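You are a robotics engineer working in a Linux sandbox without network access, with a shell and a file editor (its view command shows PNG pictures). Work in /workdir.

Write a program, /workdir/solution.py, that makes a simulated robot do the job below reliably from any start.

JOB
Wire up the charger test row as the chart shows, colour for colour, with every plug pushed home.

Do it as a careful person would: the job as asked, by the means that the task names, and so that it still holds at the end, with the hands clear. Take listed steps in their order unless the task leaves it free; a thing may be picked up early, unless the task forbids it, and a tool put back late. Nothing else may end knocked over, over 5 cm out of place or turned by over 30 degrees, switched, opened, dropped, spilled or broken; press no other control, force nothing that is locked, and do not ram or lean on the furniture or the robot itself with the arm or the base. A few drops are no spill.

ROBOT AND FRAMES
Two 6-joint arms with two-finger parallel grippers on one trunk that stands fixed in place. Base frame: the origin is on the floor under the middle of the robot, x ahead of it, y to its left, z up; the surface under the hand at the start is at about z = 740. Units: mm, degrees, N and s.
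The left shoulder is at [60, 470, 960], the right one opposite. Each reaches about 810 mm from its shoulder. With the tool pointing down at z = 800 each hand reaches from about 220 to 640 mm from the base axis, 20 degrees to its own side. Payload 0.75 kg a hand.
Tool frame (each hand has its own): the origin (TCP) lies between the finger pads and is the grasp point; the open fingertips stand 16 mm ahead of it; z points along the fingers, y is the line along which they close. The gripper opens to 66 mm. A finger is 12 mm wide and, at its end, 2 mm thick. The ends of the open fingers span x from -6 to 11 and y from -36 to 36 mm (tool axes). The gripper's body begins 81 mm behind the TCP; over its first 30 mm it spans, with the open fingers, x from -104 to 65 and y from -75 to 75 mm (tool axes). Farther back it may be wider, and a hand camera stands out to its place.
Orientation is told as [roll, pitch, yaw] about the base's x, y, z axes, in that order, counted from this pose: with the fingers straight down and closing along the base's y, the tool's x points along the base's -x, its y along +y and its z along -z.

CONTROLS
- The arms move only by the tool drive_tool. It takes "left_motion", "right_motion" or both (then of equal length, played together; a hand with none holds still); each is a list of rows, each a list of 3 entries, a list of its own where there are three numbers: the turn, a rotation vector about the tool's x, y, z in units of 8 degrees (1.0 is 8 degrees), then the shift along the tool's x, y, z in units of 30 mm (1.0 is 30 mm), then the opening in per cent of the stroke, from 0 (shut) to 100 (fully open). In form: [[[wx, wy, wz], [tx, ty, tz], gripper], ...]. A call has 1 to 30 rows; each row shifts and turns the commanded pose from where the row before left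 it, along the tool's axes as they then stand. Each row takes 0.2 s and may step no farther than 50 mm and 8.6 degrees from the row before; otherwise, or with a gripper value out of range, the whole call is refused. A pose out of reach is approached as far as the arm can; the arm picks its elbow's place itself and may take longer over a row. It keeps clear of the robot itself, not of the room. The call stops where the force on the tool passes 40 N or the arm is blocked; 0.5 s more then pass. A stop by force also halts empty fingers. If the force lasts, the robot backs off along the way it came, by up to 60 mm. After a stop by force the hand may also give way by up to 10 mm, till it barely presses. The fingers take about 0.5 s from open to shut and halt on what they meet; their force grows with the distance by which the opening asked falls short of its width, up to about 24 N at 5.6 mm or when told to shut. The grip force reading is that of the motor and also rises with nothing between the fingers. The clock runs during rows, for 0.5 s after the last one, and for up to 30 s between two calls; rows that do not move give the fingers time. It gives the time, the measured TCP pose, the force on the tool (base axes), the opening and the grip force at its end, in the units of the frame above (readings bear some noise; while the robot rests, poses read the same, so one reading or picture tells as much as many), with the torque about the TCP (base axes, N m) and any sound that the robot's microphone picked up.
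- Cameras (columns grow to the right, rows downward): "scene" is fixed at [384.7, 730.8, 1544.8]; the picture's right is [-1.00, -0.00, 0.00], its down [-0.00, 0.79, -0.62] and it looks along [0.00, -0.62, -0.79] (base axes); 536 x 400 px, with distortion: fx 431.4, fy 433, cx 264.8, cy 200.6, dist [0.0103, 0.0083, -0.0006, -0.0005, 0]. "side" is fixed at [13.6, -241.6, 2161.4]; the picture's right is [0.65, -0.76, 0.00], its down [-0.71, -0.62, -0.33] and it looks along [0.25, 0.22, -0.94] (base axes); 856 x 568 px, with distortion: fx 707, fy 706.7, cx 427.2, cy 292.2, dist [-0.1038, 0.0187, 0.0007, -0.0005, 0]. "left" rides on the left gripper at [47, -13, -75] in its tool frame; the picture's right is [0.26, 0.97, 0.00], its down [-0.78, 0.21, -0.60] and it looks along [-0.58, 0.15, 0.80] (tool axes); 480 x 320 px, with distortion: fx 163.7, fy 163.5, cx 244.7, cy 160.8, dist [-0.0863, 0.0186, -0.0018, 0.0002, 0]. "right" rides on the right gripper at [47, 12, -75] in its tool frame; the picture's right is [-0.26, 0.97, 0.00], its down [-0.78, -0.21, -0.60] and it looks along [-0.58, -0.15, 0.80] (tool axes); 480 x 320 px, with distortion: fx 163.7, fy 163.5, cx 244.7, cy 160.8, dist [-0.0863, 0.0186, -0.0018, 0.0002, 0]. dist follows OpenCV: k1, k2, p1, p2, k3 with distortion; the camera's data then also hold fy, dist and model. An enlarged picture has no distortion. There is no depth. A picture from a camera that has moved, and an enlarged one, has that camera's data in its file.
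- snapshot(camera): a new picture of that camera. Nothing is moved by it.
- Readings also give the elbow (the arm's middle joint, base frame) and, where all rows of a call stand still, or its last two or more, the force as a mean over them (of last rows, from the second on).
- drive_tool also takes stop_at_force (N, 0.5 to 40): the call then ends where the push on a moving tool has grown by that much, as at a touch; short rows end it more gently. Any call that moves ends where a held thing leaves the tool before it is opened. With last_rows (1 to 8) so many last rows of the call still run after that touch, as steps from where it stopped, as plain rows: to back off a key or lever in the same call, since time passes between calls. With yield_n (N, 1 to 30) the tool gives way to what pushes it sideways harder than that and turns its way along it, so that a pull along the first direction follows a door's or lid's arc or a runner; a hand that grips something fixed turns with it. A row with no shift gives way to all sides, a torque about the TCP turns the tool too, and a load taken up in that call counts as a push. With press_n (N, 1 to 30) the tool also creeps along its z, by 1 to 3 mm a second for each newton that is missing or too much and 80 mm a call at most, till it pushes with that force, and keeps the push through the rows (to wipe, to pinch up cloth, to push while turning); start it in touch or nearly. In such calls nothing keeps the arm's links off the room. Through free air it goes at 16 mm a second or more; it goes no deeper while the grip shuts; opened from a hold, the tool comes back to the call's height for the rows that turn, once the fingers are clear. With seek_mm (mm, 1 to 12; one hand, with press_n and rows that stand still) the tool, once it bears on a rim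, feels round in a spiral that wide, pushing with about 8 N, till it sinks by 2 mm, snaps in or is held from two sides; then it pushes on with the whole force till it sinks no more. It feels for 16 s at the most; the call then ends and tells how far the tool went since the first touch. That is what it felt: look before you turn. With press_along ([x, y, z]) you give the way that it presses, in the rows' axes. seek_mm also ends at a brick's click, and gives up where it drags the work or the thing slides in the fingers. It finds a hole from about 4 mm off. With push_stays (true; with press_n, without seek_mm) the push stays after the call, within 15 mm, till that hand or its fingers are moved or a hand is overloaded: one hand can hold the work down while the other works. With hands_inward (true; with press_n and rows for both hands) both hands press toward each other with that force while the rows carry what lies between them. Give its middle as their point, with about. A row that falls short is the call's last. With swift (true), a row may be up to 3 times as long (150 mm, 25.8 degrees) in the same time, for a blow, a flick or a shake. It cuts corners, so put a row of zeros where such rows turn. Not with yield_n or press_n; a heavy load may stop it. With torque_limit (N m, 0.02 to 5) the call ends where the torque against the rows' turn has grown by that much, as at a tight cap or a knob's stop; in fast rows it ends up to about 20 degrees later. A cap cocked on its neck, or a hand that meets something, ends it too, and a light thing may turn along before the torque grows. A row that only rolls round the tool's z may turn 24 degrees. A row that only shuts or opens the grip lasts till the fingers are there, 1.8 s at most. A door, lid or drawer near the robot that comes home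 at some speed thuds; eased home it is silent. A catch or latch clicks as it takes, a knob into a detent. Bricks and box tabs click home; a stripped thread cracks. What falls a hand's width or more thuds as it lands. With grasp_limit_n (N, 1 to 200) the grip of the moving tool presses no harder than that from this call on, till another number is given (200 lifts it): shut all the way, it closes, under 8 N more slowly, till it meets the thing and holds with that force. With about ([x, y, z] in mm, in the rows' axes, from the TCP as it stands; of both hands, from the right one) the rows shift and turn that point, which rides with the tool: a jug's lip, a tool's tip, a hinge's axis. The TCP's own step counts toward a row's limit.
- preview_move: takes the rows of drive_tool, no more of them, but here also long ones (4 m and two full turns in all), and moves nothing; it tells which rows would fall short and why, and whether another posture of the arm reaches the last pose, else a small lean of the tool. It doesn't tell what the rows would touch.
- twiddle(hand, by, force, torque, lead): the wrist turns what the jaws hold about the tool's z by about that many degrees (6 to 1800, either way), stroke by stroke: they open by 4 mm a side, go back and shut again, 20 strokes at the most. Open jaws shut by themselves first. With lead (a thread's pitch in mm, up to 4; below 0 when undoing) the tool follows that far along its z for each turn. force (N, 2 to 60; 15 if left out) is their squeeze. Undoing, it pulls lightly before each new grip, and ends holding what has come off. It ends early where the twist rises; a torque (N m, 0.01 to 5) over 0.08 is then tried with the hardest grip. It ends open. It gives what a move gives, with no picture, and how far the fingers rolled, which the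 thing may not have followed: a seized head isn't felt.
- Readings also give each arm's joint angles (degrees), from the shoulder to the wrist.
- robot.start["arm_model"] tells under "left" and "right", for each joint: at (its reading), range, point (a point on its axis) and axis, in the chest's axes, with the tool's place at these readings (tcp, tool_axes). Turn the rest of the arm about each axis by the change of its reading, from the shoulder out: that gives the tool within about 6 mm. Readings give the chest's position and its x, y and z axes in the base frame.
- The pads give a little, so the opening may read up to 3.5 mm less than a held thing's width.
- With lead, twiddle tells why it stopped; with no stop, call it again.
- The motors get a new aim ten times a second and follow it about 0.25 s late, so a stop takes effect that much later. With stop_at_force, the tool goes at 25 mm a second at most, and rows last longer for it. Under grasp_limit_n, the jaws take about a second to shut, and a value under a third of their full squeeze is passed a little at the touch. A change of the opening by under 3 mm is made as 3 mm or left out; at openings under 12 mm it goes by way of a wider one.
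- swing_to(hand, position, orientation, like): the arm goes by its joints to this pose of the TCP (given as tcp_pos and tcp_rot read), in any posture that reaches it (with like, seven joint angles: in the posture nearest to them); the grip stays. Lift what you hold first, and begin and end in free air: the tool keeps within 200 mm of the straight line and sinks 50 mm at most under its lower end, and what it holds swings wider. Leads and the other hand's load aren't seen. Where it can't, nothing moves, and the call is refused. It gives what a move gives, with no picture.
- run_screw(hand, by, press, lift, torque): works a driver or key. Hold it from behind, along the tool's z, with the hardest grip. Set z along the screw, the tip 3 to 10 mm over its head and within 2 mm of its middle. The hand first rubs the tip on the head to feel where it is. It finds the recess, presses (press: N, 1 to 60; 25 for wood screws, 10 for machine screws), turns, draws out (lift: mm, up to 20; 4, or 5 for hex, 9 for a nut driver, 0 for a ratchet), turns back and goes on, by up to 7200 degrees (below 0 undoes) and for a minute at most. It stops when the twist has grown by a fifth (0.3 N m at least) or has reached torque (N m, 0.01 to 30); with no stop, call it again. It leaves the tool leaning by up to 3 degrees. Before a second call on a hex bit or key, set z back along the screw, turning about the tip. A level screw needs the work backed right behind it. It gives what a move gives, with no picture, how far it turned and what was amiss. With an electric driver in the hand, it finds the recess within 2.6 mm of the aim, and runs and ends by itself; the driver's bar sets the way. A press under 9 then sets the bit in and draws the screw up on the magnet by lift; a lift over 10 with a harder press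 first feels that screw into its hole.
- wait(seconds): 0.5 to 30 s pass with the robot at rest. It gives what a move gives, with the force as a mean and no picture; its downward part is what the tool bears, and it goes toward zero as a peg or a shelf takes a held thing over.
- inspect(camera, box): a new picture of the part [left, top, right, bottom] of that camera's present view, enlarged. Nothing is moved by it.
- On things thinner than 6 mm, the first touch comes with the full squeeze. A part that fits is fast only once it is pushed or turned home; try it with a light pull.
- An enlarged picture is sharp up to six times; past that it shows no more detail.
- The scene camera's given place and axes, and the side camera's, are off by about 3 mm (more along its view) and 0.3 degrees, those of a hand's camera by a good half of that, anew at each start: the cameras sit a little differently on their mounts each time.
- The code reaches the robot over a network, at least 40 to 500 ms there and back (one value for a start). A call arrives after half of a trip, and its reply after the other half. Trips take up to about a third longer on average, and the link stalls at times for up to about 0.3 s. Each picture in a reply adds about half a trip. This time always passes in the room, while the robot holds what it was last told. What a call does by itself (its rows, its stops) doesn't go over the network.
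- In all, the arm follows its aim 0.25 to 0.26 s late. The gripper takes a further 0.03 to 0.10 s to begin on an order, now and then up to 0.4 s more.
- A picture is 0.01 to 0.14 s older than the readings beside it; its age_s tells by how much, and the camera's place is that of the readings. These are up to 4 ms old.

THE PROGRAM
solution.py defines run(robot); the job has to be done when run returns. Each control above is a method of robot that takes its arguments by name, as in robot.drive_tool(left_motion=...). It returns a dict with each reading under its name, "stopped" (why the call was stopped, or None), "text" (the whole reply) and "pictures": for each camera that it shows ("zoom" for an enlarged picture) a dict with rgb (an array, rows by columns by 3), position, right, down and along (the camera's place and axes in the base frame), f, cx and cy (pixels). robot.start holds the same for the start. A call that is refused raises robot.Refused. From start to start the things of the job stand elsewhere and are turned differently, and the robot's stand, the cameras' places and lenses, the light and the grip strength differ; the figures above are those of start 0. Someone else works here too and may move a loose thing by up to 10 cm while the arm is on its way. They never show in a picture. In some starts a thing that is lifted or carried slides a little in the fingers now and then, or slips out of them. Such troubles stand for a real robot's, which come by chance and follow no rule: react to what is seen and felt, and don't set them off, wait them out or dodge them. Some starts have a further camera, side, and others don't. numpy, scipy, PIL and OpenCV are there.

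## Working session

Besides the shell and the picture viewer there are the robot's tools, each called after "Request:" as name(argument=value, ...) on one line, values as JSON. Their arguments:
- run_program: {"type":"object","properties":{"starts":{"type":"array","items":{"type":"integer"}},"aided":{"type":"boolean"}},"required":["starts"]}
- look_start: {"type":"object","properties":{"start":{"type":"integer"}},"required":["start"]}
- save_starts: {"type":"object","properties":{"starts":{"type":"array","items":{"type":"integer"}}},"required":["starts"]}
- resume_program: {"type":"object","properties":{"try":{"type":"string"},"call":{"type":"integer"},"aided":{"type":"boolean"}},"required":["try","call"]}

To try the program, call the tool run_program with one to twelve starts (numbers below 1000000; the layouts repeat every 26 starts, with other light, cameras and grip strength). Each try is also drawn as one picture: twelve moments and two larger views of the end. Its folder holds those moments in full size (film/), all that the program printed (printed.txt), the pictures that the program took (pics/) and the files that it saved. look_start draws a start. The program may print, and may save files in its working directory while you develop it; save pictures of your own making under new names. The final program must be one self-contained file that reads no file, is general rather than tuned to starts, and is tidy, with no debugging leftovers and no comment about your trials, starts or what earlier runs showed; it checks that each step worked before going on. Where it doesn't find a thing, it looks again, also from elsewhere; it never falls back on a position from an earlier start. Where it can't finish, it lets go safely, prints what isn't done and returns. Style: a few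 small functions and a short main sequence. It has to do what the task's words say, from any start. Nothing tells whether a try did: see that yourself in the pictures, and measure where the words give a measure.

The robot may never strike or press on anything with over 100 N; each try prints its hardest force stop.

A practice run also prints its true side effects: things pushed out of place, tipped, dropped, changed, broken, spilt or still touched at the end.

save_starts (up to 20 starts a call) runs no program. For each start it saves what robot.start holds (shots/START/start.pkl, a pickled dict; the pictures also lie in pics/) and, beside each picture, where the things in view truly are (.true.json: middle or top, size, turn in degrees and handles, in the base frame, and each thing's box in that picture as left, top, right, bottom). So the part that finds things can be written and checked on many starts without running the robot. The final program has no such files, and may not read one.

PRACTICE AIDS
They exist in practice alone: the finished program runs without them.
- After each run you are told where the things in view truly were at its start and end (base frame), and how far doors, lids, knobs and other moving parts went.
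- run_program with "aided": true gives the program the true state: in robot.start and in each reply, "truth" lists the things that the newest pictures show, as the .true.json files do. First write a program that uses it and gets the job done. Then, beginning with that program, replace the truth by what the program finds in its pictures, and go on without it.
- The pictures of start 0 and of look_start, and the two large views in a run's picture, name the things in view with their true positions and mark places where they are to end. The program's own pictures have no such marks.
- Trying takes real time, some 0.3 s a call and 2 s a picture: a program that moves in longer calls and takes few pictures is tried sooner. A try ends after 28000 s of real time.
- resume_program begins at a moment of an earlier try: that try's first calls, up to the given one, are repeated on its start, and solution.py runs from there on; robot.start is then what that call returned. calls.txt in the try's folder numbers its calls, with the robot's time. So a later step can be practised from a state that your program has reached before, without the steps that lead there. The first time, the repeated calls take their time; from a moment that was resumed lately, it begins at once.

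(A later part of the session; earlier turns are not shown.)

```bash
cd /workdir && cat src/geo.py src/model.py; cat w.sh v.sh; ls runs | tail -30; df -h . | tail -1
```

```text
from collections import Counter, namedtuple
from contextlib import suppress
from functools import lru_cache, partial
from itertools import combinations, product
from operator import itemgetter

import cv2
import numpy as np
from scipy.spatial import cKDTree
from scipy.spatial.transform import Rotation

X, Y, Z = np.eye(3)
FINGERS_DOWN = np.diag([-1.0, 1.0, -1.0])
first = itemgetter(0)


# ---------------------------------------------------------------- geometry

def unit(v):
    return v / (np.linalg.norm(v, axis=-1, keepdims=True) + 1e-12)


def turn(vector):
    return cv2.Rodrigues(np.array(vector, float))[0]


def euler(roll, pitch, yaw):
    roll, pitch, yaw = np.radians([roll, pitch, yaw])
    return turn(yaw * Z) @ turn(pitch * Y) @ turn(roll * X)


def pose(position=(0, 0, 0), axes=np.eye(3)):
    T = np.eye(4)
    T[:3, :3], T[:3, 3] = axes, position
    return T


def inverse(T):
    return pose(-T[:3, :3].T @ T[:3, 3], T[:3, :3].T)


def apply(T, points):
    return np.asarray(points, float) @ T[:3, :3].T + T[:3, 3]


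def moved(T, step):
    """T after a shift (mm) and a turn (rad) in its own axes."""
    return T @ pose(step[:3], turn(step[3:]))


def between(A, B):
    """The step that moves A onto B."""
    D = inverse(A) @ B
    return np.r_[D[:3, 3], Rotation.from_matrix(D[:3, :3]).as_rotvec()]


def raised(T, height):
    return pose(height * Z) @ T


def lying(x, y, yaw, z=6.0):
    return pose([x, y, z], euler(0, 0, yaw))


def rolled(T, degrees):
    return T @ pose(axes=euler(degrees, 0, 0))


def heading(T):
    return np.degrees(np.arctan2(T[1, 0], T[0, 0]))


def roll_of(T):
    return np.degrees(np.arctan2(T[2, 1], T[2, 2]))


def distance(a, b):
    return np.linalg.norm(np.subtract(a, b))


def apart(places, point):
    """The level distances of places from a point."""
    return np.linalg.norm(places[..., :2] - point[:2], axis=-1)


def wrapped(degrees, period=360):
    return (degrees + period / 2) % period - period / 2


def spread(shift, degrees):
    """Covariance of a step from its standard deviations."""
    return np.diag(np.r_[shift * np.ones(3), np.radians(degrees) * np.ones(3)] ** 2)


def corners(low, high):
    return np.array(list(product(*zip(low, high))), float)


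def crosses(origins, directions, low, high):
    """Which rays pass through a box."""
    t = np.stack([low - origins, high - origins]) / np.where(abs(directions) < 1e-9, 1e-9, directions)
    enter, leave = t.min(0).max(-1), t.max(0).min(-1)
    return (enter < leave) & (leave > 0)


def gap_to(points, low, high):
    """How far the nearest of the points is outside a box."""
    return np.maximum(low - points, points - high).max(1).min(initial=np.inf)


class Chain:
    """Kinematics of one arm, with angles in degrees."""
    JOINTS = [0, 1, 3, 4, 5, 6]

    def __init__(self, start, side):
        model = start['arm_model'][side]
        chest = np.array(start['chest position'], float)
        self.limits = np.array(model['range'])[self.JOINTS]
        self.points = np.array(model['point'])[self.JOINTS] + chest
        self.axes = unit(np.array(model['axis'])[self.JOINTS])
        self.tool = pose(model['tcp'] + chest, Rotation.from_matrix(np.transpose(model['tool_axes'])).as_matrix())
        self.start = np.array(model['at'])[self.JOINTS]
        links = self.links(-self.start)
        self.points = np.array([apply(L, p) for L, p in zip(links, self.points)])
        self.axes = np.round([L[:3, :3] @ a for L, a in zip(links, self.axes)])
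        self.tool = links[-1] @ self.tool
        self.signs = self.axes.sum(1)

    def links(self, q):
        T, out = np.eye(4), []
        for axis, point, angle in zip(self.axes, self.points, np.radians(q)):
            R = turn(axis * angle)
            T = T @ pose(point - R @ point, R)
            out.append(T)
        return out

    def forward(self, q):
        return self.links(q)[-1] @ self.tool

    def slopes(self, q, point):
        """How a point of the tool moves with each joint, in mm a degree."""
        places = np.array([apply(self.forward(q + 0.01 * e), point) for e in np.eye(7, 6, -1)])
        return (places[1:] - places[0]).T / 0.01

    def shifted(self, q, shift, point=(0, 0, 0)):
        """Joint angles that shift a point of the tool while the wrist rests."""
        goal, q = apply(self.forward(q), point) + shift, q.copy()
        for _ in range(4):
            missing = goal - apply(self.forward(q), point)
            q[:3] += np.clip(np.linalg.solve(self.slopes(q, point)[:, :3], missing), -12, 12)
            q[2] = max(q[2], 18)
        return q

    def solve(self, T):
        """Elbow-up joint angles for a tool pose, or None if the arm is too short."""
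        shoulder, elbow, wrist = self.points[[1, 2, 4]]
        hand = T @ inverse(self.tool)
        d = apply(hand, wrist) - shoulder
        upper, fore = elbow - shoulder, wrist - elbow
        a, b, c = (np.linalg.norm(v) for v in (upper, fore, d))
        if not abs(a - b) + 1 < c < a + b:
            return None
        lean = np.arctan2(np.hypot(d[0], d[1]), d[2]) - np.arccos((a * a + c * c - b * b) / (2 * a * c))
        bend = np.pi - np.arccos((a * a + b * b - c * c) / (2 * a * b))
        q1, q2 = np.arctan2(d[1], d[0]), lean - np.arctan2(upper[0], upper[2])
        q3 = lean + bend - np.arctan2(fore[0], fore[2]) - q2
        W = (turn(q1 * Z) @ turn((q2 + q3) * Y)).T @ hand[:3, :3]
        return np.degrees([q1, q2, q3, np.arctan2(W[1, 2], W[0, 2]), np.arccos(np.clip(W[2, 2], -1, 1)),
                           np.arctan2(W[2, 1], -W[2, 0])]) * self.signs

    def allows(self, q):
        inside = np.all(q > self.limits[:, 0] + 1.5) and np.all(q < self.limits[:, 1] - 1.5)
        return inside and 22 < q[2] < 153 and q[4] > 10 and abs(q[3]) < 130

    def swing(self, start, end):
        """How far the joints turn the tool about the vertical between two postures, in radians."""
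        poses = (self.forward(q) for q in np.linspace(start, end, 4))
        return np.diff(np.unwrap([np.arctan2(T[1, 1], T[0, 1]) for T in poses])).sum()

    def line(self, start, end, pace):
        """Joint angles along a straight line that turns the tool about the vertical the way the joints can."""
        A, B, swing = self.forward(start), self.forward(end), self.swing(start, end)
        rest = between(A, pose(axes=turn(-swing * Z)) @ B)[3:]
        angle = np.degrees(np.hypot(swing, np.linalg.norm(rest)))
        count = int(max(distance(A[:3, 3], B[:3, 3]) / pace, angle / 7)) + 1
        qs = [start]
        for t in np.arange(1, count + 1) / count:
            axes = turn(t * swing * Z) @ A[:3, :3] @ turn(t * rest)
            q = end if t == 1 else self.solve(pose(A[:3, 3] + t * (B[:3, 3] - A[:3, 3]), axes))
            if q is not None and self.allows(q):
                qs += list(np.linspace(qs[-1], q, int(abs(q - qs[-1]).max() / 14) + 2)[1:])
        return qs[1:]


# ---------------------------------------------------------------- the things of the job
# Everything is placed in the row's frame: the origin is on the bench under the middle
# of the front faces, x runs into the boxes, y to the left and z up.

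PITCH = 159.5
STATIONS = (2 * PITCH, 0.0, -2 * PITCH)
SUPPLY, METER = PITCH, -PITCH
STATION_SIZE = (70.6, 53.2, 80.1)       # depth, half width, height
CASE_SIZE = (86.0, 90.3, 78.1)
BOXES = [(np.array([0, y - w, 0]), np.array([d, y + w, h]))
         for ys, (d, w, h) in ((STATIONS, STATION_SIZE), ((SUPPLY, METER), CASE_SIZE)) for y in ys]
BENCH_HEIGHT = 740.0
EDGE = -305.0                           # the x of the bench's front edge
STAND = (np.array([-400.0, -900, 800]), np.array([181.0, 900, 832]))      # the robot's own slab, base frame


def station_dc(number):
    return 0.0, STATIONS[number - 1] + 27, 29.9


def station_usb(number):
    return 0.0, STATIONS[number - 1] - 27, 68.0


def case_socket(middle, place):
    return 0.0, middle + 100 - 40 * place, 33.9


CHART = {
    'red': (station_dc(1), case_socket(SUPPLY, 1)),
    'yellow': (case_socket(SUPPLY, 2), station_dc(2)),
    'green': (case_socket(SUPPLY, 3), station_dc(3)),
    'black': (case_socket(SUPPLY, 4), case_socket(METER, 1)),
    'blue': (station_usb(1), case_socket(METER, 2)),
    'white': (station_usb(2), case_socket(METER, 3)),
    'orange': (case_socket(METER, 4), station_usb(3)),
}
USB = ('blue', 'white', 'orange')
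LONG = ('green', 'blue')

# A plug's frame: the origin in the middle of its body, x toward the tip.
BODY = 13.0                             # half length of the body
TIP, NECK = 23.0, -21.5                 # where it ends, and where it can be held behind the body
CORD = 2.2                              # a cord's radius


def half_size(colour):
    return np.array([BODY, 9.0 if colour in USB else 6.0, 6.0])


def period(colour):
    """The roll after which a plug looks the same."""
    return 180 if colour in USB else 90


def lead_length(colour):
    return distance(*CHART[colour]) + 195


def seated(socket, roll=0.0):
    """The pose of a plug that is home."""
    return pose(socket - BODY * X, euler(roll, 0, 0))


TONES = {name: np.array(rgb, float) for name, rgb in {
    'wood': (190, 165, 120), 'shade': (112, 96, 68), 'grain': (165, 125, 95), 'hole': (60, 50, 40),
    'grey': (125, 135, 150), 'cream': (200, 195, 180),
    'red': (190, 66, 60), 'yellow': (216, 188, 52), 'green': (62, 142, 78), 'black': (48, 47, 46),
    'blue': (58, 98, 178), 'white': (215, 215, 213), 'orange': (228, 124, 55)}.items()}
LEADS = list(CHART)

# The hand in tool axes, as convex parts. A finger's y counts outward from its pad.
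FINGER = [np.array([(s * x, y, z) for s in (1, -1) for x, y, z in part], float) for part in (
    [(6.2, 0.8, 16.3), (6.2, 2.8, 16.3), (6, 2.5, -48), (12.5, 22, -14), (12, 20, -48)],
    [(12.5, 10, -20), (12.5, 20, -14), (12.5, 29, -15), (12.5, 36, -21), (12.5, 37, -32), (12.5, 5, -48)],
    [(12, 5, -40), (12, 36, -34), (14, 6, -68), (14, 40, -68)])]
HOUSING = [corners(low, high) for low, high in (
    ((-28, -75, -111), (28, 75, -81)), ((-104, -30, -130), (65, 30, -81)), ((20, -30, -90), (60, 30, -68)))]


def fingers(opening):
    return [(part + opening / 2 * Y) * [1, s, 1] for part in FINGER for s in (1, -1)]


@lru_cache
def hand_points(opening):
    return np.array([a + t * (b - a) for part in fingers(opening) + HOUSING
                     for a, b in combinations(part, 2) for t in np.linspace(0, 1, 5)])


def row_edges():
    """Points on the row's sharp edges. Each has a tangent, a direction across it, the normal
    of its face, the step in log colour across it, a side that must be unseen, and a weight."""
    edges, none = [], np.zeros(3)

    def step(a, b):
        return np.log(TONES[b] / TONES[a])

    def line(a, b, across, normal, change, gap, unseen=none, weight=1.0):
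        a, b = np.array(a, float), np.array(b, float)
        count = max(2, int(np.linalg.norm(b - a) / gap))
        for t in (np.arange(count) + 0.5) / count:
            edges.append((a + t * (b - a), unit(b - a), across, normal, change, unseen, weight))

    def ring(middle, radius, change, count):
        for angle in np.arange(count) * 2 * np.pi / count:
            out = np.cos(angle) * Y + np.sin(angle) * Z
            edges.append((middle + radius * out, np.cross(X, out), out, -X, change, none, 1.0))

    def slot(middle, change):
        for s in (1, -1):
            line(middle + 2.9 * s * Z - 6 * Y, middle + 2.9 * s * Z + 6 * Y, s * Z, -X, change, 2.5)
            line(middle + 6.7 * s * Y - 2 * Z, middle + 6.7 * s * Y + 2 * Z, s * Y, -X, change, 1.3)

    depth, half, top = STATION_SIZE
    for number, y in enumerate(STATIONS, 1):
        for z, below, above in ((19.5, 'wood', 'black'), (42.8, 'black', 'grain'), (57.7, 'grain', 'white')):
            line([0, y - half + 3, z], [0, y + half - 3, z], Z, -X, step(below, above), 6)
            for s in (1, -1):
                line([3, y + s * half, z], [depth - 3, y + s * half, z], Z, s * Y, step(below, above), 8)
        ring(station_dc(number), 7.15, step('white', 'black'), 16)
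        ring(station_dc(number), 4.95, step('black', 'white'), 12)
        slot(station_usb(number), step('hole', 'white'))
        rim = step('white', 'wood')
        for s in (1, -1):
            side = y + s * (half - 0.3)
            line([0.6, side, 22], [0.6, side, 41], s * Y, -X, step('black', 'wood'), 4, s * Y, 0.3)
            line([4, side, top - 0.5], [depth - 4, side, top - 0.5], s * Y, Z, rim, 8, s * Y, 0.3)
        line([depth - 0.5, y - half + 4, top - 0.5], [depth - 0.5, y + half - 4, top - 0.5], X, Z, rim, 8, X, 0.3)
    depth, half, top = CASE_SIZE
    for y, tone in ((SUPPLY, 'grey'), (METER, 'cream')):
        for place in (1, 2, 3, 4):
            if y == SUPPLY or place == 1:
                ring(case_socket(y, place), 3.3, step('hole', tone), 16)
            else:
                slot(case_socket(y, place), step('hole', tone))
        hue = step('wood', tone) - step('wood', tone).mean()
        line([0, y - half + 5, 2.3], [0, y + half - 5, 2.3], Z, -X, hue, 6, weight=0.4)
        for s in (1, -1):
            side = y + s * (half - 0.5)
            line([1, side, 7], [1, side, top - 5], s * Y, -X, -hue, 8, s * Y, 0.2)
    return [np.array(column, float) for column in zip(*edges)]


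ROW_EDGES = row_edges()


def row_outline(eye, around=(0, 0, 0), radius=np.inf):
    points, tangents, across, normals, steps, unseen, weights = ROW_EDGES
    sight = unit(eye - points)
    seen = ((sight * normals).sum(1) > 0.15) & ((sight * unseen).sum(1) <= 0)
    seen &= np.linalg.norm(points - around, axis=1) < radius
    for low, high in BOXES:
        seen &= ~crosses(points + 2 * normals, sight, low, high)
    return points[seen], tangents[seen], across[seen], weights[seen], steps[seen]


def plug_outline(eye, colour, rounding=2.0):
    """Points on the silhouette of a plug's rounded body and strain relief."""
    half = half_size(colour)
    core, axes, found = half - rounding, np.eye(3), []
    for k in range(3):
        i, j = (k + 1) % 3, (k + 2) % 3
        for a, b in product((1, -1), repeat=2):
            middle = a * core[i] * axes[i] + b * core[j] * axes[j]
            out = unit(np.cross(axes[k], eye - middle))
            out *= np.sign(a * out[i] + b * out[j])
            if min(a * out[i], b * out[j]) >= 0:
                found += [(middle + t * axes[k] + rounding * out, axes[k], out)
                          for t in np.linspace(-core[k], core[k], 10 if k == 0 else 8)]
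    body = len(found)
    for s, x in product((1, -1), np.linspace(-22, -14.5, 5)):
        out = s * unit(np.cross(X, eye))
        found.append((x * X + (3.9 + 0.1 * (x + BODY)) * out, unit(X + 0.1 * out), out))
    points, tangents, across = (np.array(column) for column in zip(*found))
    sight = unit(eye - points)
    relief = np.arange(len(points)) >= body
    behind = crosses(points - 60 * sight, sight, -half - 0.5, half + 0.5)
    under = crosses(points - 60 * sight, sight, np.array([-30, -3.6, -3.6]), np.array([-BODY - 1, 3.6, 3.6]))
    keep = np.where(relief, ~behind, ~under)
    return points[keep], tangents[keep], across[keep], np.where(relief, 0.5, 1.0)[keep], None
#!/bin/bash
# only the steps that are not a plain direct insertion
./v.sh $1 400 | grep -E '\||LOST|END' | sed -E "s/ \('HOIST', '([LR])', '([^']*)'\)/ H\1\2/; s/ None#/#/" | sed 's/None None inf None/NONE/; s/SETBACK outer/SB/; s/another lead has come up with the plug/SNAG/; s/something is under the fingers/UNDER/; s/the fingers have not[a-z ]*/MISS/; s/ (\([0-9]*\), \(-\?[0-9]*\)) r/ r/; s/STOP force/F/g; s/lay down/lay/; s/insert \([LR]\) [0-9]/ins \1/; s/stage \([LR]\) [0-9]/stg \1/; s/ tw -\?[0-9]$//; s/ cl 0 0//; s/ r -\?[0-4]\([ |]\)/\1/; s/tug [a-z]* /tug /' | grep -vE "${3:-ins [LR]( cl [0-9] [0-9])?\|HOME$}" | cut -c1-${2:-170}
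#!/bin/bash
grep -E 'JOB|HOME|SETBACK|SHORT|END|plan|tug|settle|STOP|lay down|HEARD.*(pop|thud)|LOST|FAILED|RESEATED|no tug' $1/o.txt | sed -E 's/\(0.0, (-?[0-9]+)[^)]*\)/\1/; s/ t ([0-9]+)\.[0-9]* call [0-9]*/ t\1/; s/  */ /g; s/settle.*twist ([-0-9]*).*/settle \1/; s/STOP (left|right) .*(force|leav|left the|block).*/STOP \2/; s/SETBACK (outer )?stopped.*//; s/ 6\. *\] \[ *0\. 0\. / /; s/HEARD //; s/plan //; s/clutter/cl/; s/ lies/ r/; s/(pop|thud) (left|right).*/\U\1/' | cut -c1-110 | awk '{printf "%s%s", (/^(JOB|LOST|END)/?"\n":" |"), $0}' | sed -E 's/\[ /[/g; s/ \]/]/g; s/([0-9])\.[0-9]*/\1/g; s/(HOME|RESEATED) [a-z]* -?[0-9]*/\1/; s/^JOB //; s/ try /#/; s/\| /|/g; s/ \|/|/g; s/ [0-9]+\] \[-?[0-9]+ -?[0-9]+ / /g; s/left/L/g; s/right/R/g; s/ twist/ tw/' | cut -c1-${2:-260}; echo
039_start94
039_start95
039_start96
039_start97
039_start98
039_start99
040_start100
040_start101
040_start102
040_start103
040_start104
040_start105
040_start106
040_start107
040_start108
040_start109
040_start110
040_start95
041_start106
041_start111
041_start112
041_start113
041_start114
041_start115
041_start116
041_start117
041_start118
041_start119
041_start120
041_start121
/dev/vda        252G   17G   65G  21% /
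```

```bash
cd /workdir && ./v.sh runs/041_start114 200 | head -30; ls runs/041_start114 | head -5; grep -n -E "tug yellow|hoist\?|showmap|map" runs/041_start114/o.txt | head -20
```

```text
orange -219 [-90 -19 80] ('HOIST', 'R', '[-60 -159 90]')#0 t117|insert R 0 (30, 0) r -0 cl 0 0|HOME
orange -346 False None#0 t228
orange -346 [-79 -463 -60] None#0 t234|insert R 0 (30, 0) r -1 cl 0 0|HOME
black -99 [-146 241 90] ('HOIST', 'L', '[-82 -143 -80]')#0 t356|insert L 0 (35, 0) r 1 cl 0 0|HOME
black 99 False None#0 t441
black 99 [-135 207 80] None#0 t451|insert L 0 (30, 0) r 1 cl 0 0|HOME
white -179 [-171 93 -80] ('HOIST', 'L', '[-61 -225 -70]')#0 t579|stage L 0 (20, 0) r -1 cl 0 0|lay down [-120 -140 -60] tw -1
white -179 [-134 -155 -120] None#1 t703|stage L 0 (35, 0) r -0 cl 0 0|lay down [-100 -140 -60] tw -0
white -179 [-108 -153 -100] None#2 t812|insert R 1 (20, 0) r -0 cl 0 0|HOME
white -27 [-194 62 100] None#0 t910|insert L 0 (30, 0) r -0 cl 0 0|STOP force|POP|STOP force|STOP force|HOME
LOST white -27 -1
white -27 [-14 -27 0] None#1 t1073|insert L 0 (30, 0) r 0 cl 0 0|RESEATED
red 219 [-78 63 -90] ('HOIST', 'L', '[-60 163 -90]')#0 t1155|insert L 0 (20, 0) r 1 cl 0 1|SETBACK outer another lead has come up with the plug
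red 346 [-45 384 80] ('HOIST', 'L', '[-75 456 90]')#0 t1256|stage L 0 (20, -12) r -1 cl 0 0|lay down [-100 440 60] tw 1
red 346 [-98 438 60] None#1 t1401|insert L 0 (30, 0) r 0 cl 0 0|HOME
red 219 [-106 111 -60] None#1 t1470|insert L 1 (39, 0) r 21 cl 0 0|tug red [-141 191 -90] L 0 by [-36 135 0]
red 219 [-183 201 -70] None#2 t1508|insert L 0 (30, 0) r 0 cl 0 0|HOME
yellow 27 [-160 -44 80] ('HOIST', 'L', '[-62 -41 -70]')#0 t1645|stage L 0 (20, 0) r -0 cl 13 36|tug yellow [-197 -162 72] R 1 by [-15 -57 0]
yellow 27 [-177 -94 80] ('HOIST', 'L', '[-62 -41 -70]')#1 t1745|stage L 0 (5, 0) r 0 cl 12 38|tug yellow [-210 -209 66] R 1 by [15 -57 0]
yellow 179 [-178 -150 90] ('HOIST', 'L', '[-62 401 70]')#0 t1835|stage L 1 (20, 0) r -3 cl 13 13|tug yellow [-206 -306 78] R 2 by [-15 -57 0]|thud, THUD
yellow 179 False None#1 t1925|no tug
green -292 [-102 289 90] ('HOIST', 'L', '[-197 -332 -100]')#0 t2023|stage L 0 (20, 0) r 1 cl 0 0|POP|STOP force||lay down [-100 0 30] tw 0
LOST red 346 -2
LOST red 219 -1
red 219 [-14 219 1] None#3 t2093|insert L 0 (20, 0) r -0 cl 0 0|STOP force|STOP force|STOP force|STOP force|STOP force|RESEATED
red 346 [-15 344 4] None#2 t2133|insert L 1 (20, -11) r -22 cl 0 0|STOP force|STOP force|STOP force|STOP force|STOP force|RESEATED
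green -292 [-179 -167 -90] ('HOIST', 'L', '[-180 -341 -90]')#1 t2235|stage L 0 (20, 0) r 2 cl 0 0|lay down [-140 -200 -60] tw -1
green -292 [-147 -210 -120] None#2 t2386|stage L 1 (35, 12) r -1 cl 0 0|lay down [-120 -200 -90] tw -1
green -292 [-122 -203 -120] None#3 t2502|stage L 1 (20, 22) r 0 cl 0 0|lay down [-120 -200 -90] tw 4
calls.txt
d001_survey.jpg
d002_survey.jpg
d003_survey.jpg
d004_survey.jpg
44:    [d015] map {'red': 2, 'yellow': 2, 'green': 2, 'black': 2, 'blue': 2, 'white': 2, 'orange': 2}
45:   hoist? -219.5 [-90.75 -19.75] right insert 0.0 0.7 [ -60. -159.    6.] [ 0.  0. 90.]
46:   hoist? -346.0 [-90.75 -19.75] right insert 0.0 3.8 [ -55.2 -541.7    6. ] [  0.   0. -70.]
47:   hoist? -219.5 [-143.25 -342.25] right insert 0.4 0.7 [ -60. -159.    6.] [ 0.  0. 90.]
48:   hoist? -346.0 [-143.25 -342.25] right insert 0.4 3.8 [ -55.2 -541.7    6. ] [  0.   0. -70.]
181:   hoist? 99.5 [-146.25  241.75] left insert 0.0 3.7 [-62.  405.5   6. ] [ 0.  0. 70.]
182:   hoist? 99.5 [-137.25 -150.75] left insert 0.0 3.7 [-62.  405.5   6. ] [ 0.  0. 70.]
183:   hoist? -99.5 [-146.25  241.75] left insert 0.2 1.5 [ -82.5 -143.1    6. ] [  0.   0. -80.]
184:   hoist? -99.5 [-137.25 -150.75] left insert 0.2 1.5 [ -82.5 -143.1    6. ] [  0.   0. -80.]
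185:   hoist? -99.5 [-137.25 -150.75] right insert 1.1 inf False
310:   hoist? -27.0 [-171.75   93.75] left insert 0.1 8.2 [-76.6 365.4   6. ] [ 0.  0. 70.]
311:   hoist? -27.0 [-200.25  433.25] left insert 0.3 8.2 [-76.6 365.4   6. ] [ 0.  0. 70.]
312:   hoist? -179.5 [-171.75   93.75] left stage 2.8 1.4 [ -61.6 -225.4    6. ] [  0.   0. -70.]
313:   hoist? -179.5 [-200.25  433.25] left stage 3.0 1.4 [ -61.6 -225.4    6. ] [  0.   0. -70.]
623:   hoist? 346.0 [-78.75  63.75] left stage 2.8 0.8 [-75.  456.6   6. ] [ 0.  0. 90.]
624:   hoist? 219.5 [-78.75  63.75] left stage 2.8 0.7 [-60.  163.4   6. ] [  0.   0. -90.]
625:   hoist? 346.0 [-45.75 387.75] left stage 3.3 0.8 [-75.  456.6   6. ] [ 0.  0. 90.]
626:   hoist? 219.5 [-45.75 387.75] left stage 3.3 0.8 [-65.  148.2   6. ] [  0.   0. -80.]
679:   hoist? 346.0 [-45.75 384.75] left stage 3.3 0.8 [-75.  456.6   6. ] [ 0.  0. 90.]
680:   hoist? 219.5 [-45.75 384.75] left stage 3.8 0.7 [-75.  143.4   6. ] [  0.   0. -90.]
```

```bash
cd /workdir && ./v.sh runs/041_start106 200 | grep -n "white" | head -50; cat dbg.py | head -80
```

```text
23:white -179 [-197 345 90] ('HOIST', 'L', '[-180 -246 -90]')#0 t1725|stage L 0 (20, 0) r -0 cl 0 0|lay down [-180 -120 -60] tw -1|SETBACK outer the hand is held back
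24:white -179 [-180 -120 -50] None#1 t1840|insert R 0 (30, 0) r 2 cl 0 0|HOME
25:white -27 [-188 63 100] None#0 t1911|insert R 0 (30, 0) r 0 cl 0 0|FAILED|lay down [-160 -100 -90] tw 0
26:white -27 [-155 -96 -30] None#1 t2162|insert R 2 (30, -9) r -19 cl 0 0|settle -1|FAILED|lay down [-160 -160 -60] tw 1
27:white -27 [-168 -116 -10] None#2 t2308|stage R 0 (20, -12) r -20 cl 0 0|lay down [-160 -160 -60] tw -0
28:white -27 [-177 -122 -10] None#3 t2351|stage R 0 (20, -12) r -20 cl 0 0|lay down [-160 -160 -60] tw 1
29:white -27 [-172 -116 -10] None#4 t2399|stage R 0 (20, -12) r -17 cl 0 0|lay down [-160 -160 -60] tw 3
30:white -27 [-174 -116 -10] None#5 t2447|stage R 0 (20, -12) r -18 cl 0 0|lay down [-160 -160 -60] tw 0
31:white -27 [-175 -119 -10] None#6 t2491|stage R 0 (20, -12) r -18 cl 0 0|lay down [-160 -160 -60] tw -0
32:white -27 [-13 -179 0] ('HOIST', 'R', '[-193 45 110]')#7 t2534|stage R 0 (20, 0) r 0 cl 0 0|POP|lay down [-180 120 90] tw 2
33:white -27 [-174 72 100] None#8 t2641|stage L 0 (20, 0) r -0 cl 0 0|settle 0|SETBACK no way to the socket with this hold|lay down [-180 140 60] tw 5
34:white -179 [-99 -143 -100] None#2 t2754|stage R 0 (20, 0) r 0 cl 13 0|settle -0|HOME
35:white -27 [-201 39 90] None#9 t2836|stage R 0 (20, 0) r -0 cl 0 0|lay down [-160 -160 -60] tw -0
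36:white -27 [-172 -129 10] None#10 t2874|stage R 0 (20, 0) r -12 cl 0 0|lay down [-160 -160 -60] tw 2
37:white -27 [-174 -131 10] None#11 t2913|stage R 0 (20, -12) r -13 cl 0 0|SETBACK outer the plug is not as it was
38:white -27 [-173 -131 10] None#12 t2925|stage R 0 (20, -12) r -13 cl 0 0|lay down [-160 -160 -60] tw 2
39:white -27 [-173 -126 10] None#13 t2964|stage R 0 (20, -12) r -13 cl 0 0|lay down [-160 -180 -60] tw -0
40:white -27 [-178 -137 10] None#14 t3012|stage R 0 (5, -12) r -13 cl 0 0|lay down [-160 -180 -60] tw -0
41:white -27 [-13 -179 0] ('HOIST', 'R', '[-193 45 110]')#15 t3057|stage R 0 (20, 0) r 0 cl 1 0|POP|lay down [-180 120 90] tw 2
48:white -179 [-155 83 60] ('HOIST', 'L', '[-180 -226 -90]')#3 t3948|stage L 0 (20, 0) r -8 cl 12 2|lay down [-100 -20 0] tw -0
49:white -179 [-92 -27 -10] None#4 t4064|insert R 0 (30, 0) r -0 cl 0 0|HOME
50:white -27 [-218 -29 50] None#16 t4124|stage L 0 (5, 0) r -3 cl 2 0|settle -0|SETBACK no way to the socket with this hold|lay down [-100 -20 0] tw 3
51:white -27 [-104 -21 0] None#17 t4193|stage R 0 (5, 0) r 0 cl 0 0|lay down [-120 20 30] tw 0
52:white -27 [-112 14 -120] None#18 t4246|insert L 2 (39, 14) r 29 cl 0 0|SETBACK outer the fingers are empty
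53:white -27 [-100 -8 -100] None#19 t4286|stage L 0 (20, 0) r -8 cl 3 1|tug white [-119 -75 -66] R 0 by [30 -51 0]
54:white -27 [-98 -42 -110] None#20 t4322|stage R 1 (20, -12) r -26 cl 0 0|lay down [-140 -160 -60] tw -3
55:white -27 [-141 -137 -70] None#21 t4375|insert L 2 (39, -12) r -25 cl 0 0|settle 0|HOME
63:LOST white -179 False
65:LOST white -27 False
69:white -179 [-65 -71 -80] ('HOIST', 'L', '[-180 -226 -90]')#5 t5171|stage L 1 (35, 12) r -26 cl 2 0|lay down [-100 -140 -60] tw 2
70:white -179 [-123 -147 70] None#6 t5280|insert R 1 (20, -19) r -38 cl 7 4|settle 16|FAILED|lay down [-120 -300 -60] tw 0
71:white -179 [-111 -291 -20] None#7 t5498|insert R 2 (30, -17) r -35 cl 0 0|settle 24|HOME
72:white -27 [-173 32 60] None#22 t5621|stage R 0 (20, 0) r -0 cl 0 1|lay down [-100 -100 -30] tw 7
73:white -27 [-13 -179 0] ('HOIST', 'R', '[-180 66 90]')#23 t5669|stage R 0 (20, 0) r 0 cl 6 2|POP|lay down [-200 120 90] tw -0
74:white -179 [-248 -197 -80] None#8 t5773|SHORT [" would meet the robot's body; short by 5 mm and 0 degrees)"]|turn R 6 (10, 32) r 89 cl 0 0|lay down [-220 -380 -90] tw -61
75:white -179 [-221 -394 80] None#9 t5862|turn R 6 (0, 32) r 89 cl 0 0|lay down [-140 -340 -30] tw -57
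76:white -179 [-136 -337 -20] None#10 t5982|insert R 2 (25, 0) r 0 cl 0 0|SETBACK outer the plug is not as it was
77:white -179 [-136 -344 -10] None#11 t5994
78:white -27 [-249 -203 10] None#24 t5995|stage R 0 (20, 0) r 0 cl 0 0|lay down [-200 120 90] tw -0
79:white -179 [-243 -24 -60] ('HOIST', 'L', '[-180 -226 -90]')#11 t6092|stage L 0 (5, 0) r 2 cl 0 0|lay down [-180 -40 -60] tw 0
80:white -179 [-199 57 -60] ('HOIST', 'L', '[-180 -226 -90]')#12 t6194|stage L 0 (20, -12) r -22 cl 0 0|lay down [-180 -40 -60] tw -3
81:white -179 [-185 -34 30] ('HOIST', 'L', '[-180 -226 -90]')#13 t6300|turn R 7 (0, 24) r -50 cl 0 0|lay down [-180 -20 60] tw 75
82:white -179 [-174 -21 70] None#14 t6396|insert R 2 (20, 0) r -0 cl 0 0|HOME
83:white -27 [-225 33 160] None#25 t6491|stage R 0 (20, -22) r -49 cl 0 0|lay down [-100 0 0] tw 0
84:END 13 {'white': [-27]} real 3599


import pickle, time, sys
np.set_printoptions(precision=2, suppress=True, linewidth=200)
LOG=open('o.txt','w'); NPIC=[0]; T0=time.time()
def log(*a): print(*a,file=LOG,flush=True)
def rpyof(T): return Rotation.from_matrix(T[:3,:3]).as_euler('xyz',degrees=True).round(1)
def pp(T): return f'{T[:3,3].round(1)} {rpyof(T)}'
def brief(a): return [l for l in a.reply['text'].split('\n') if not l.startswith(('left','right','chest','time'))]
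def overlay(view,items,k=1):
    im=np.clip(view.rgb[:,:,::-1],0,255).astype(np.uint8).copy()
    im=cv2.resize(im,None,fx=k,fy=k,interpolation=cv2.INTER_CUBIC)
    cs,_=cv2.findContours(cv2.resize((view.clear>0).astype(np.uint8),None,fx=k,fy=k,interpolation=0),cv2.RETR_LIST,cv2.CHAIN_APPROX_NONE); cv2.drawContours(im,cs,-1,(255,255,0),1)
    for eye,outline,col in items:
        local,uv,*_=lay_out(view,eye,outline)
        for u,z in zip(uv,local[:,2]):
            if z>20 and abs(u).max()<3000: cv2.circle(im,tuple(np.round((u+.5)*k-.5).astype(int)),1,col,-1)
    return im
def show(view,name,row=False,plug=None):
    it=[(view.pose,row_outline,(0,255,0))] if row else []
    if plug: it.append((inverse(plug[1]),partial(plug_outline,colour=plug[0]),(255,0,255)))
    NPIC[0]+=1; cv2.imwrite(f'd{NPIC[0]:03d}_{name}.jpg',overlay(view,it)); log(f'    [d{NPIC[0]:03d}]')
def mapimage(b):
    pal=np.array([TONES[c][::-1] for c in LEADS]+[TONES['wood'][::-1]*0.7],np.uint8); im=pal[b.cells.astype(int)].copy(); im[b.stale&(b.cells==BARE)]=(70,95,105); im[~b.open]=(40,60,70)
    for c in LEADS:
        for p in b.plugs(c):
            u=[tuple(int(v) for v in ((b.CORNER-q)[1::-1]/b.CELL)) for q in (p[:3,3],apply(p,35*X))]; cv2.arrowedLine(im,*u,(255,0,255),1,tipLength=0.3)
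    return im
def showmap(cell):
    NPIC[0]+=1; cv2.imwrite(f'd{NPIC[0]:03d}_map.png',mapimage(cell.bench)); log(f'    [d{NPIC[0]:03d}] map',{c:len(cell.bench.plugs(c)) for c in LEADS})
def final_pictures(robot,cell):
    showmap(cell)
    for c in ('side','scene'):
        p=robot.start['pictures'].get(c)
        if p is None: continue
        V=View(p); u=V.pixels(apply(inverse(V.told)@cell.row,corners((-200,-400,0),(20,400,70)))); s=np.array(p['rgb'].shape[1::-1])
        box=np.r_[np.clip(u.min(0),0,s),np.clip(u.max(0),0,s)]
        cv2.imwrite(f'end_{c}.jpg',robot.inspect(camera=c,box=[int(x) for x in box])['pictures']['zoom']['rgb'][:,:,::-1])


REC={'views':[], 'drives':[], 'n':0}
def record(robot):
    for name in ('drive_tool','inspect','snapshot','wait','preview_move','swing_to'):
        def wrap(f):
            def g(*a,**k):
                REC['n']+=1
                return f(*a,**k)
            return g
        try: setattr(robot,name,wrap(getattr(robot,name)))
        except Exception as e: log('norec',name,e)
def rec_view(arm,view,tag):
    REC['views'].append(dict(n=REC['n'],side=arm.side,pose=view.pose,gains=view.gains,opening=arm.opening,camera=arm.camera,row=arm.errors[0],tag=tag,tool=arm.tool))
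def rec_drive(arm):
    r=arm.reply; s=arm.side
    REC['drives'].append((s,arm.chain.solve(arm.aim),arm.joints,r[s+'_ft_force'],r[s+'_moment'],r['time'],arm.opening))
def rec_save():
    pickle.dump(REC,open('rec.pkl','wb'))
def film(cell):
    NPIC[0]+=1; log(f'    [f{NPIC[0]:03d}]')
    cv2.imwrite(f'f{NPIC[0]:03d}.jpg', cell.arms[0].robot.snapshot(camera='scene')['pictures']['scene']['rgb'][:, :, ::-1])
```

```bash
cd /workdir && grep -n -E "CHECK red|JOB red|RESEATED|LOST red|sight red" runs/041_start114/o.txt | tail -32 | cut -c1-170; n=$(grep -n "JOB red (0.0, 346" runs/041_start114/o.txt | tail -1 | cut -d: -f1); sed -n "$n,+32p" runs/041_start114/o.txt | cut -c1-150
```

```text
595:RESEATED white (0.0, -27.0, 68.0)
627:JOB red (0.0, 219.5, 33.9) [-78.8  63.8   6. ] [  0.   0. -90.] ('HOIST', 'left', '[-60.  163.4   6. ] [  0.   0. -90.]') try 0 t 1155.1 call 658
628:  sight red [-78.   60.9   3.8] [  1.2   0.4 -95.7] 52 0.98 merit 31.2 under -2.4
631:  sight red [-78.1  60.6   5.2] [  2.5   1.5 -95.5] 44 0.86 merit 28.0 under -1.3
681:JOB red (0.0, 346.0, 29.9) [-45.8 384.8   6. ] [ 0.  0. 80.] ('HOIST', 'left', '[-75.  456.6   6. ] [ 0.  0. 90.]') try 0 t 1256.8 call 715
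682:  sight red [-47.1 387.2   4.7] [-1.4  0.1 84.7] 53 1.0 merit 32.3 under -1.4
685:  sight red [-47.2 387.3   5.4] [-0.6  0.1 85.1] 49 0.96 merit 33.8 under -0.6
744:JOB red (0.0, 346.0, 29.9) [-98.2 438.8   6. ] [ 0.  0. 60.] None try 1 t 1401.6 call 790
745:  sight red [-98.  440.    5.3] [ 0.3  0.5 62.4] 51 1.0 merit 33.7 under -0.8
748:  sight red [-98.3 439.9   6.6] [ 1.1  0.8 62.4] 49 1.0 merit 27.4 under 0.4
789:JOB red (0.0, 219.5, 33.9) [-106.8  111.2    6. ] [  0.   0. -60.] None try 1 t 1470.7 call 837
790:  sight red [-106.4  112.7    6.3] [ 21.5   1.4 -59.6] 48 1.0 merit 30.7 under -1.2
807:JOB red (0.0, 219.5, 33.9) [-183.8  201.8    6. ] [  0.   0. -70.] None try 2 t 1508.7 call 858
808:  sight red [-182.3  201.7    4.8] [  0.4   0.9 -69.6] 51 1.0 merit 32.3 under -1.4
811:  sight red [-182.3  201.5    6. ] [  1.8   1.5 -69.3] 47 0.96 merit 28.1 under -0.4
1083:CHECK red (0.0, 346.0, 29.9) 43 0.83 [-2.56 -1.33  4.2 ] [-18.9   2.4   4.3]
1086:CHECK red (0.0, 346.0, 29.9) 48 0.89 [-2.19 -1.31  1.27] [-22.    2.1   4.4]
1087:LOST red (0.0, 346.0, 29.9) -2.4
1090:CHECK red (0.0, 219.5, 33.9) 46 0.85 [-2.96 -2.31  0.85] [20.4 -2.2  2.8]
1093:CHECK red (0.0, 219.5, 33.9) 30 0.54 [-0.27 -0.05 -1.08] [-0.2  1.   1.7]
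1094:LOST red (0.0, 219.5, 33.9) -1.3
1107:JOB red (0.0, 219.5, 33.9) [-14.3 219.5  32.8] [-0.2  1.   1.7] None try 3 t 2093.4 call 1170
1109:  sight red [-11.4 220.8  23.6] [ 2.4 -4.3  2.1] 48 0.94 merit 17.7 under 16.6
1127:RESEATED red (0.0, 219.5, 33.9)
1128:JOB red (0.0, 346.0, 29.9) [-15.4 344.7  31.2] [-22.    2.1   4.4] None try 2 t 2133.3 call 1195
1130:  sight red [-13.3 345.5  30. ] [-25.8  -0.    4.4] 42 0.88 merit 25.4 under 22.6
1148:RESEATED red (0.0, 346.0, 29.9)
2016:CHECK red (0.0, 346.0, 29.9) 46 0.87 [-0.45 -1.07  1.93] [-6.7  0.5  3.4]
2020:CHECK red (0.0, 219.5, 33.9) 46 0.82 [-2.65 -2.15 -0.51] [24.5 -3.6  2.7]
2023:CHECK red (0.0, 219.5, 33.9) 36 0.64 [-0.18  0.46 -1.29] [-0.6  0.1  2.4]
JOB red (0.0, 346.0, 29.9) [-15.4 344.7  31.2] [-22.    2.1   4.4] None try 2 t 2133.3 call 1195
  plan insert left 1.61 (20, -11) lies -22.0 clutter 0 0
  sight red [-13.3 345.5  30. ] [-25.8  -0.    4.4] 42 0.88 merit 25.4 under 22.6
    [d300]
    l [ 1.01  0.37 10.83] [0.35 0.19 0.37] [2.9 0.7 5.4]
    l [0.83 0.86 4.25] [-0.23 -0.09  0.38] [-11.    2.    4.5]
    l [1.73 0.29 1.84] [-0.26  0.03  0.46] [-9.6  1.   4.8]
    l [-1.65 -0.51 -1.05] [0.45 0.6  0.84] [4.4 0.7 5.5]
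  lowered [-1.65 -0.51 -1.05] [0.45 0.6  0.84]
    p [12.  0.  0.] [11.44  1.2  -0.14] [-27.8   3.5   3.9] 10.9
    p [16.  0.  0.] [11.78  1.47 -0.5 ] [-33.4   4.7   6.4] 10.8
STOP left stopped in row 1 (left hand): the force on the tool passed its limit at 40 N (the readings are from after the stop); the commanded pose is n
  EASED [ 1.7 -0.9  1.6]
    p [23.  0.  0.] [11.68  1.63 -0.56] [ 1.7 -0.9  1.6] 10.8
    p [25.  0.  0.] [11.84  1.81 -0.5 ] [-34.2   3.1  -3.2] 10.8
    p [27.  0.  0.] [12.32  1.79 -0.59] [-29.6   3.7   8.3] 10.8
STOP left stopped in row 2 (left hand): the force on the tool passed its limit at 40 N (the readings are from after the stop); the commanded pose is n
STOP left stopped in row 4 (left hand): the force on the tool passed its limit at 40 N (the readings are from after the stop); the commanded pose is n
STOP left stopped in row 6 (left hand): the force on the tool passed its limit at 40 N (the readings are from after the stop); the commanded pose is n
STOP left stopped in row 5 (left hand): the force on the tool passed its limit at 40 N (the readings are from after the stop); the commanded pose is n
RESEATED red (0.0, 346.0, 29.9)
  look [-63.75 378.75   6.  ] left
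    [d301]
  look [-236.25  378.75    6.  ] left
    [d302]
  look [-236.25   35.25    6.  ] left
    [d303]
  look [-213.75 -303.75    6.  ] right
    [d304]
  look [-285.75 -225.75    6.  ] right
    [d305]
  look [-288.75 -255.75    6.  ] right
    [d306]
```

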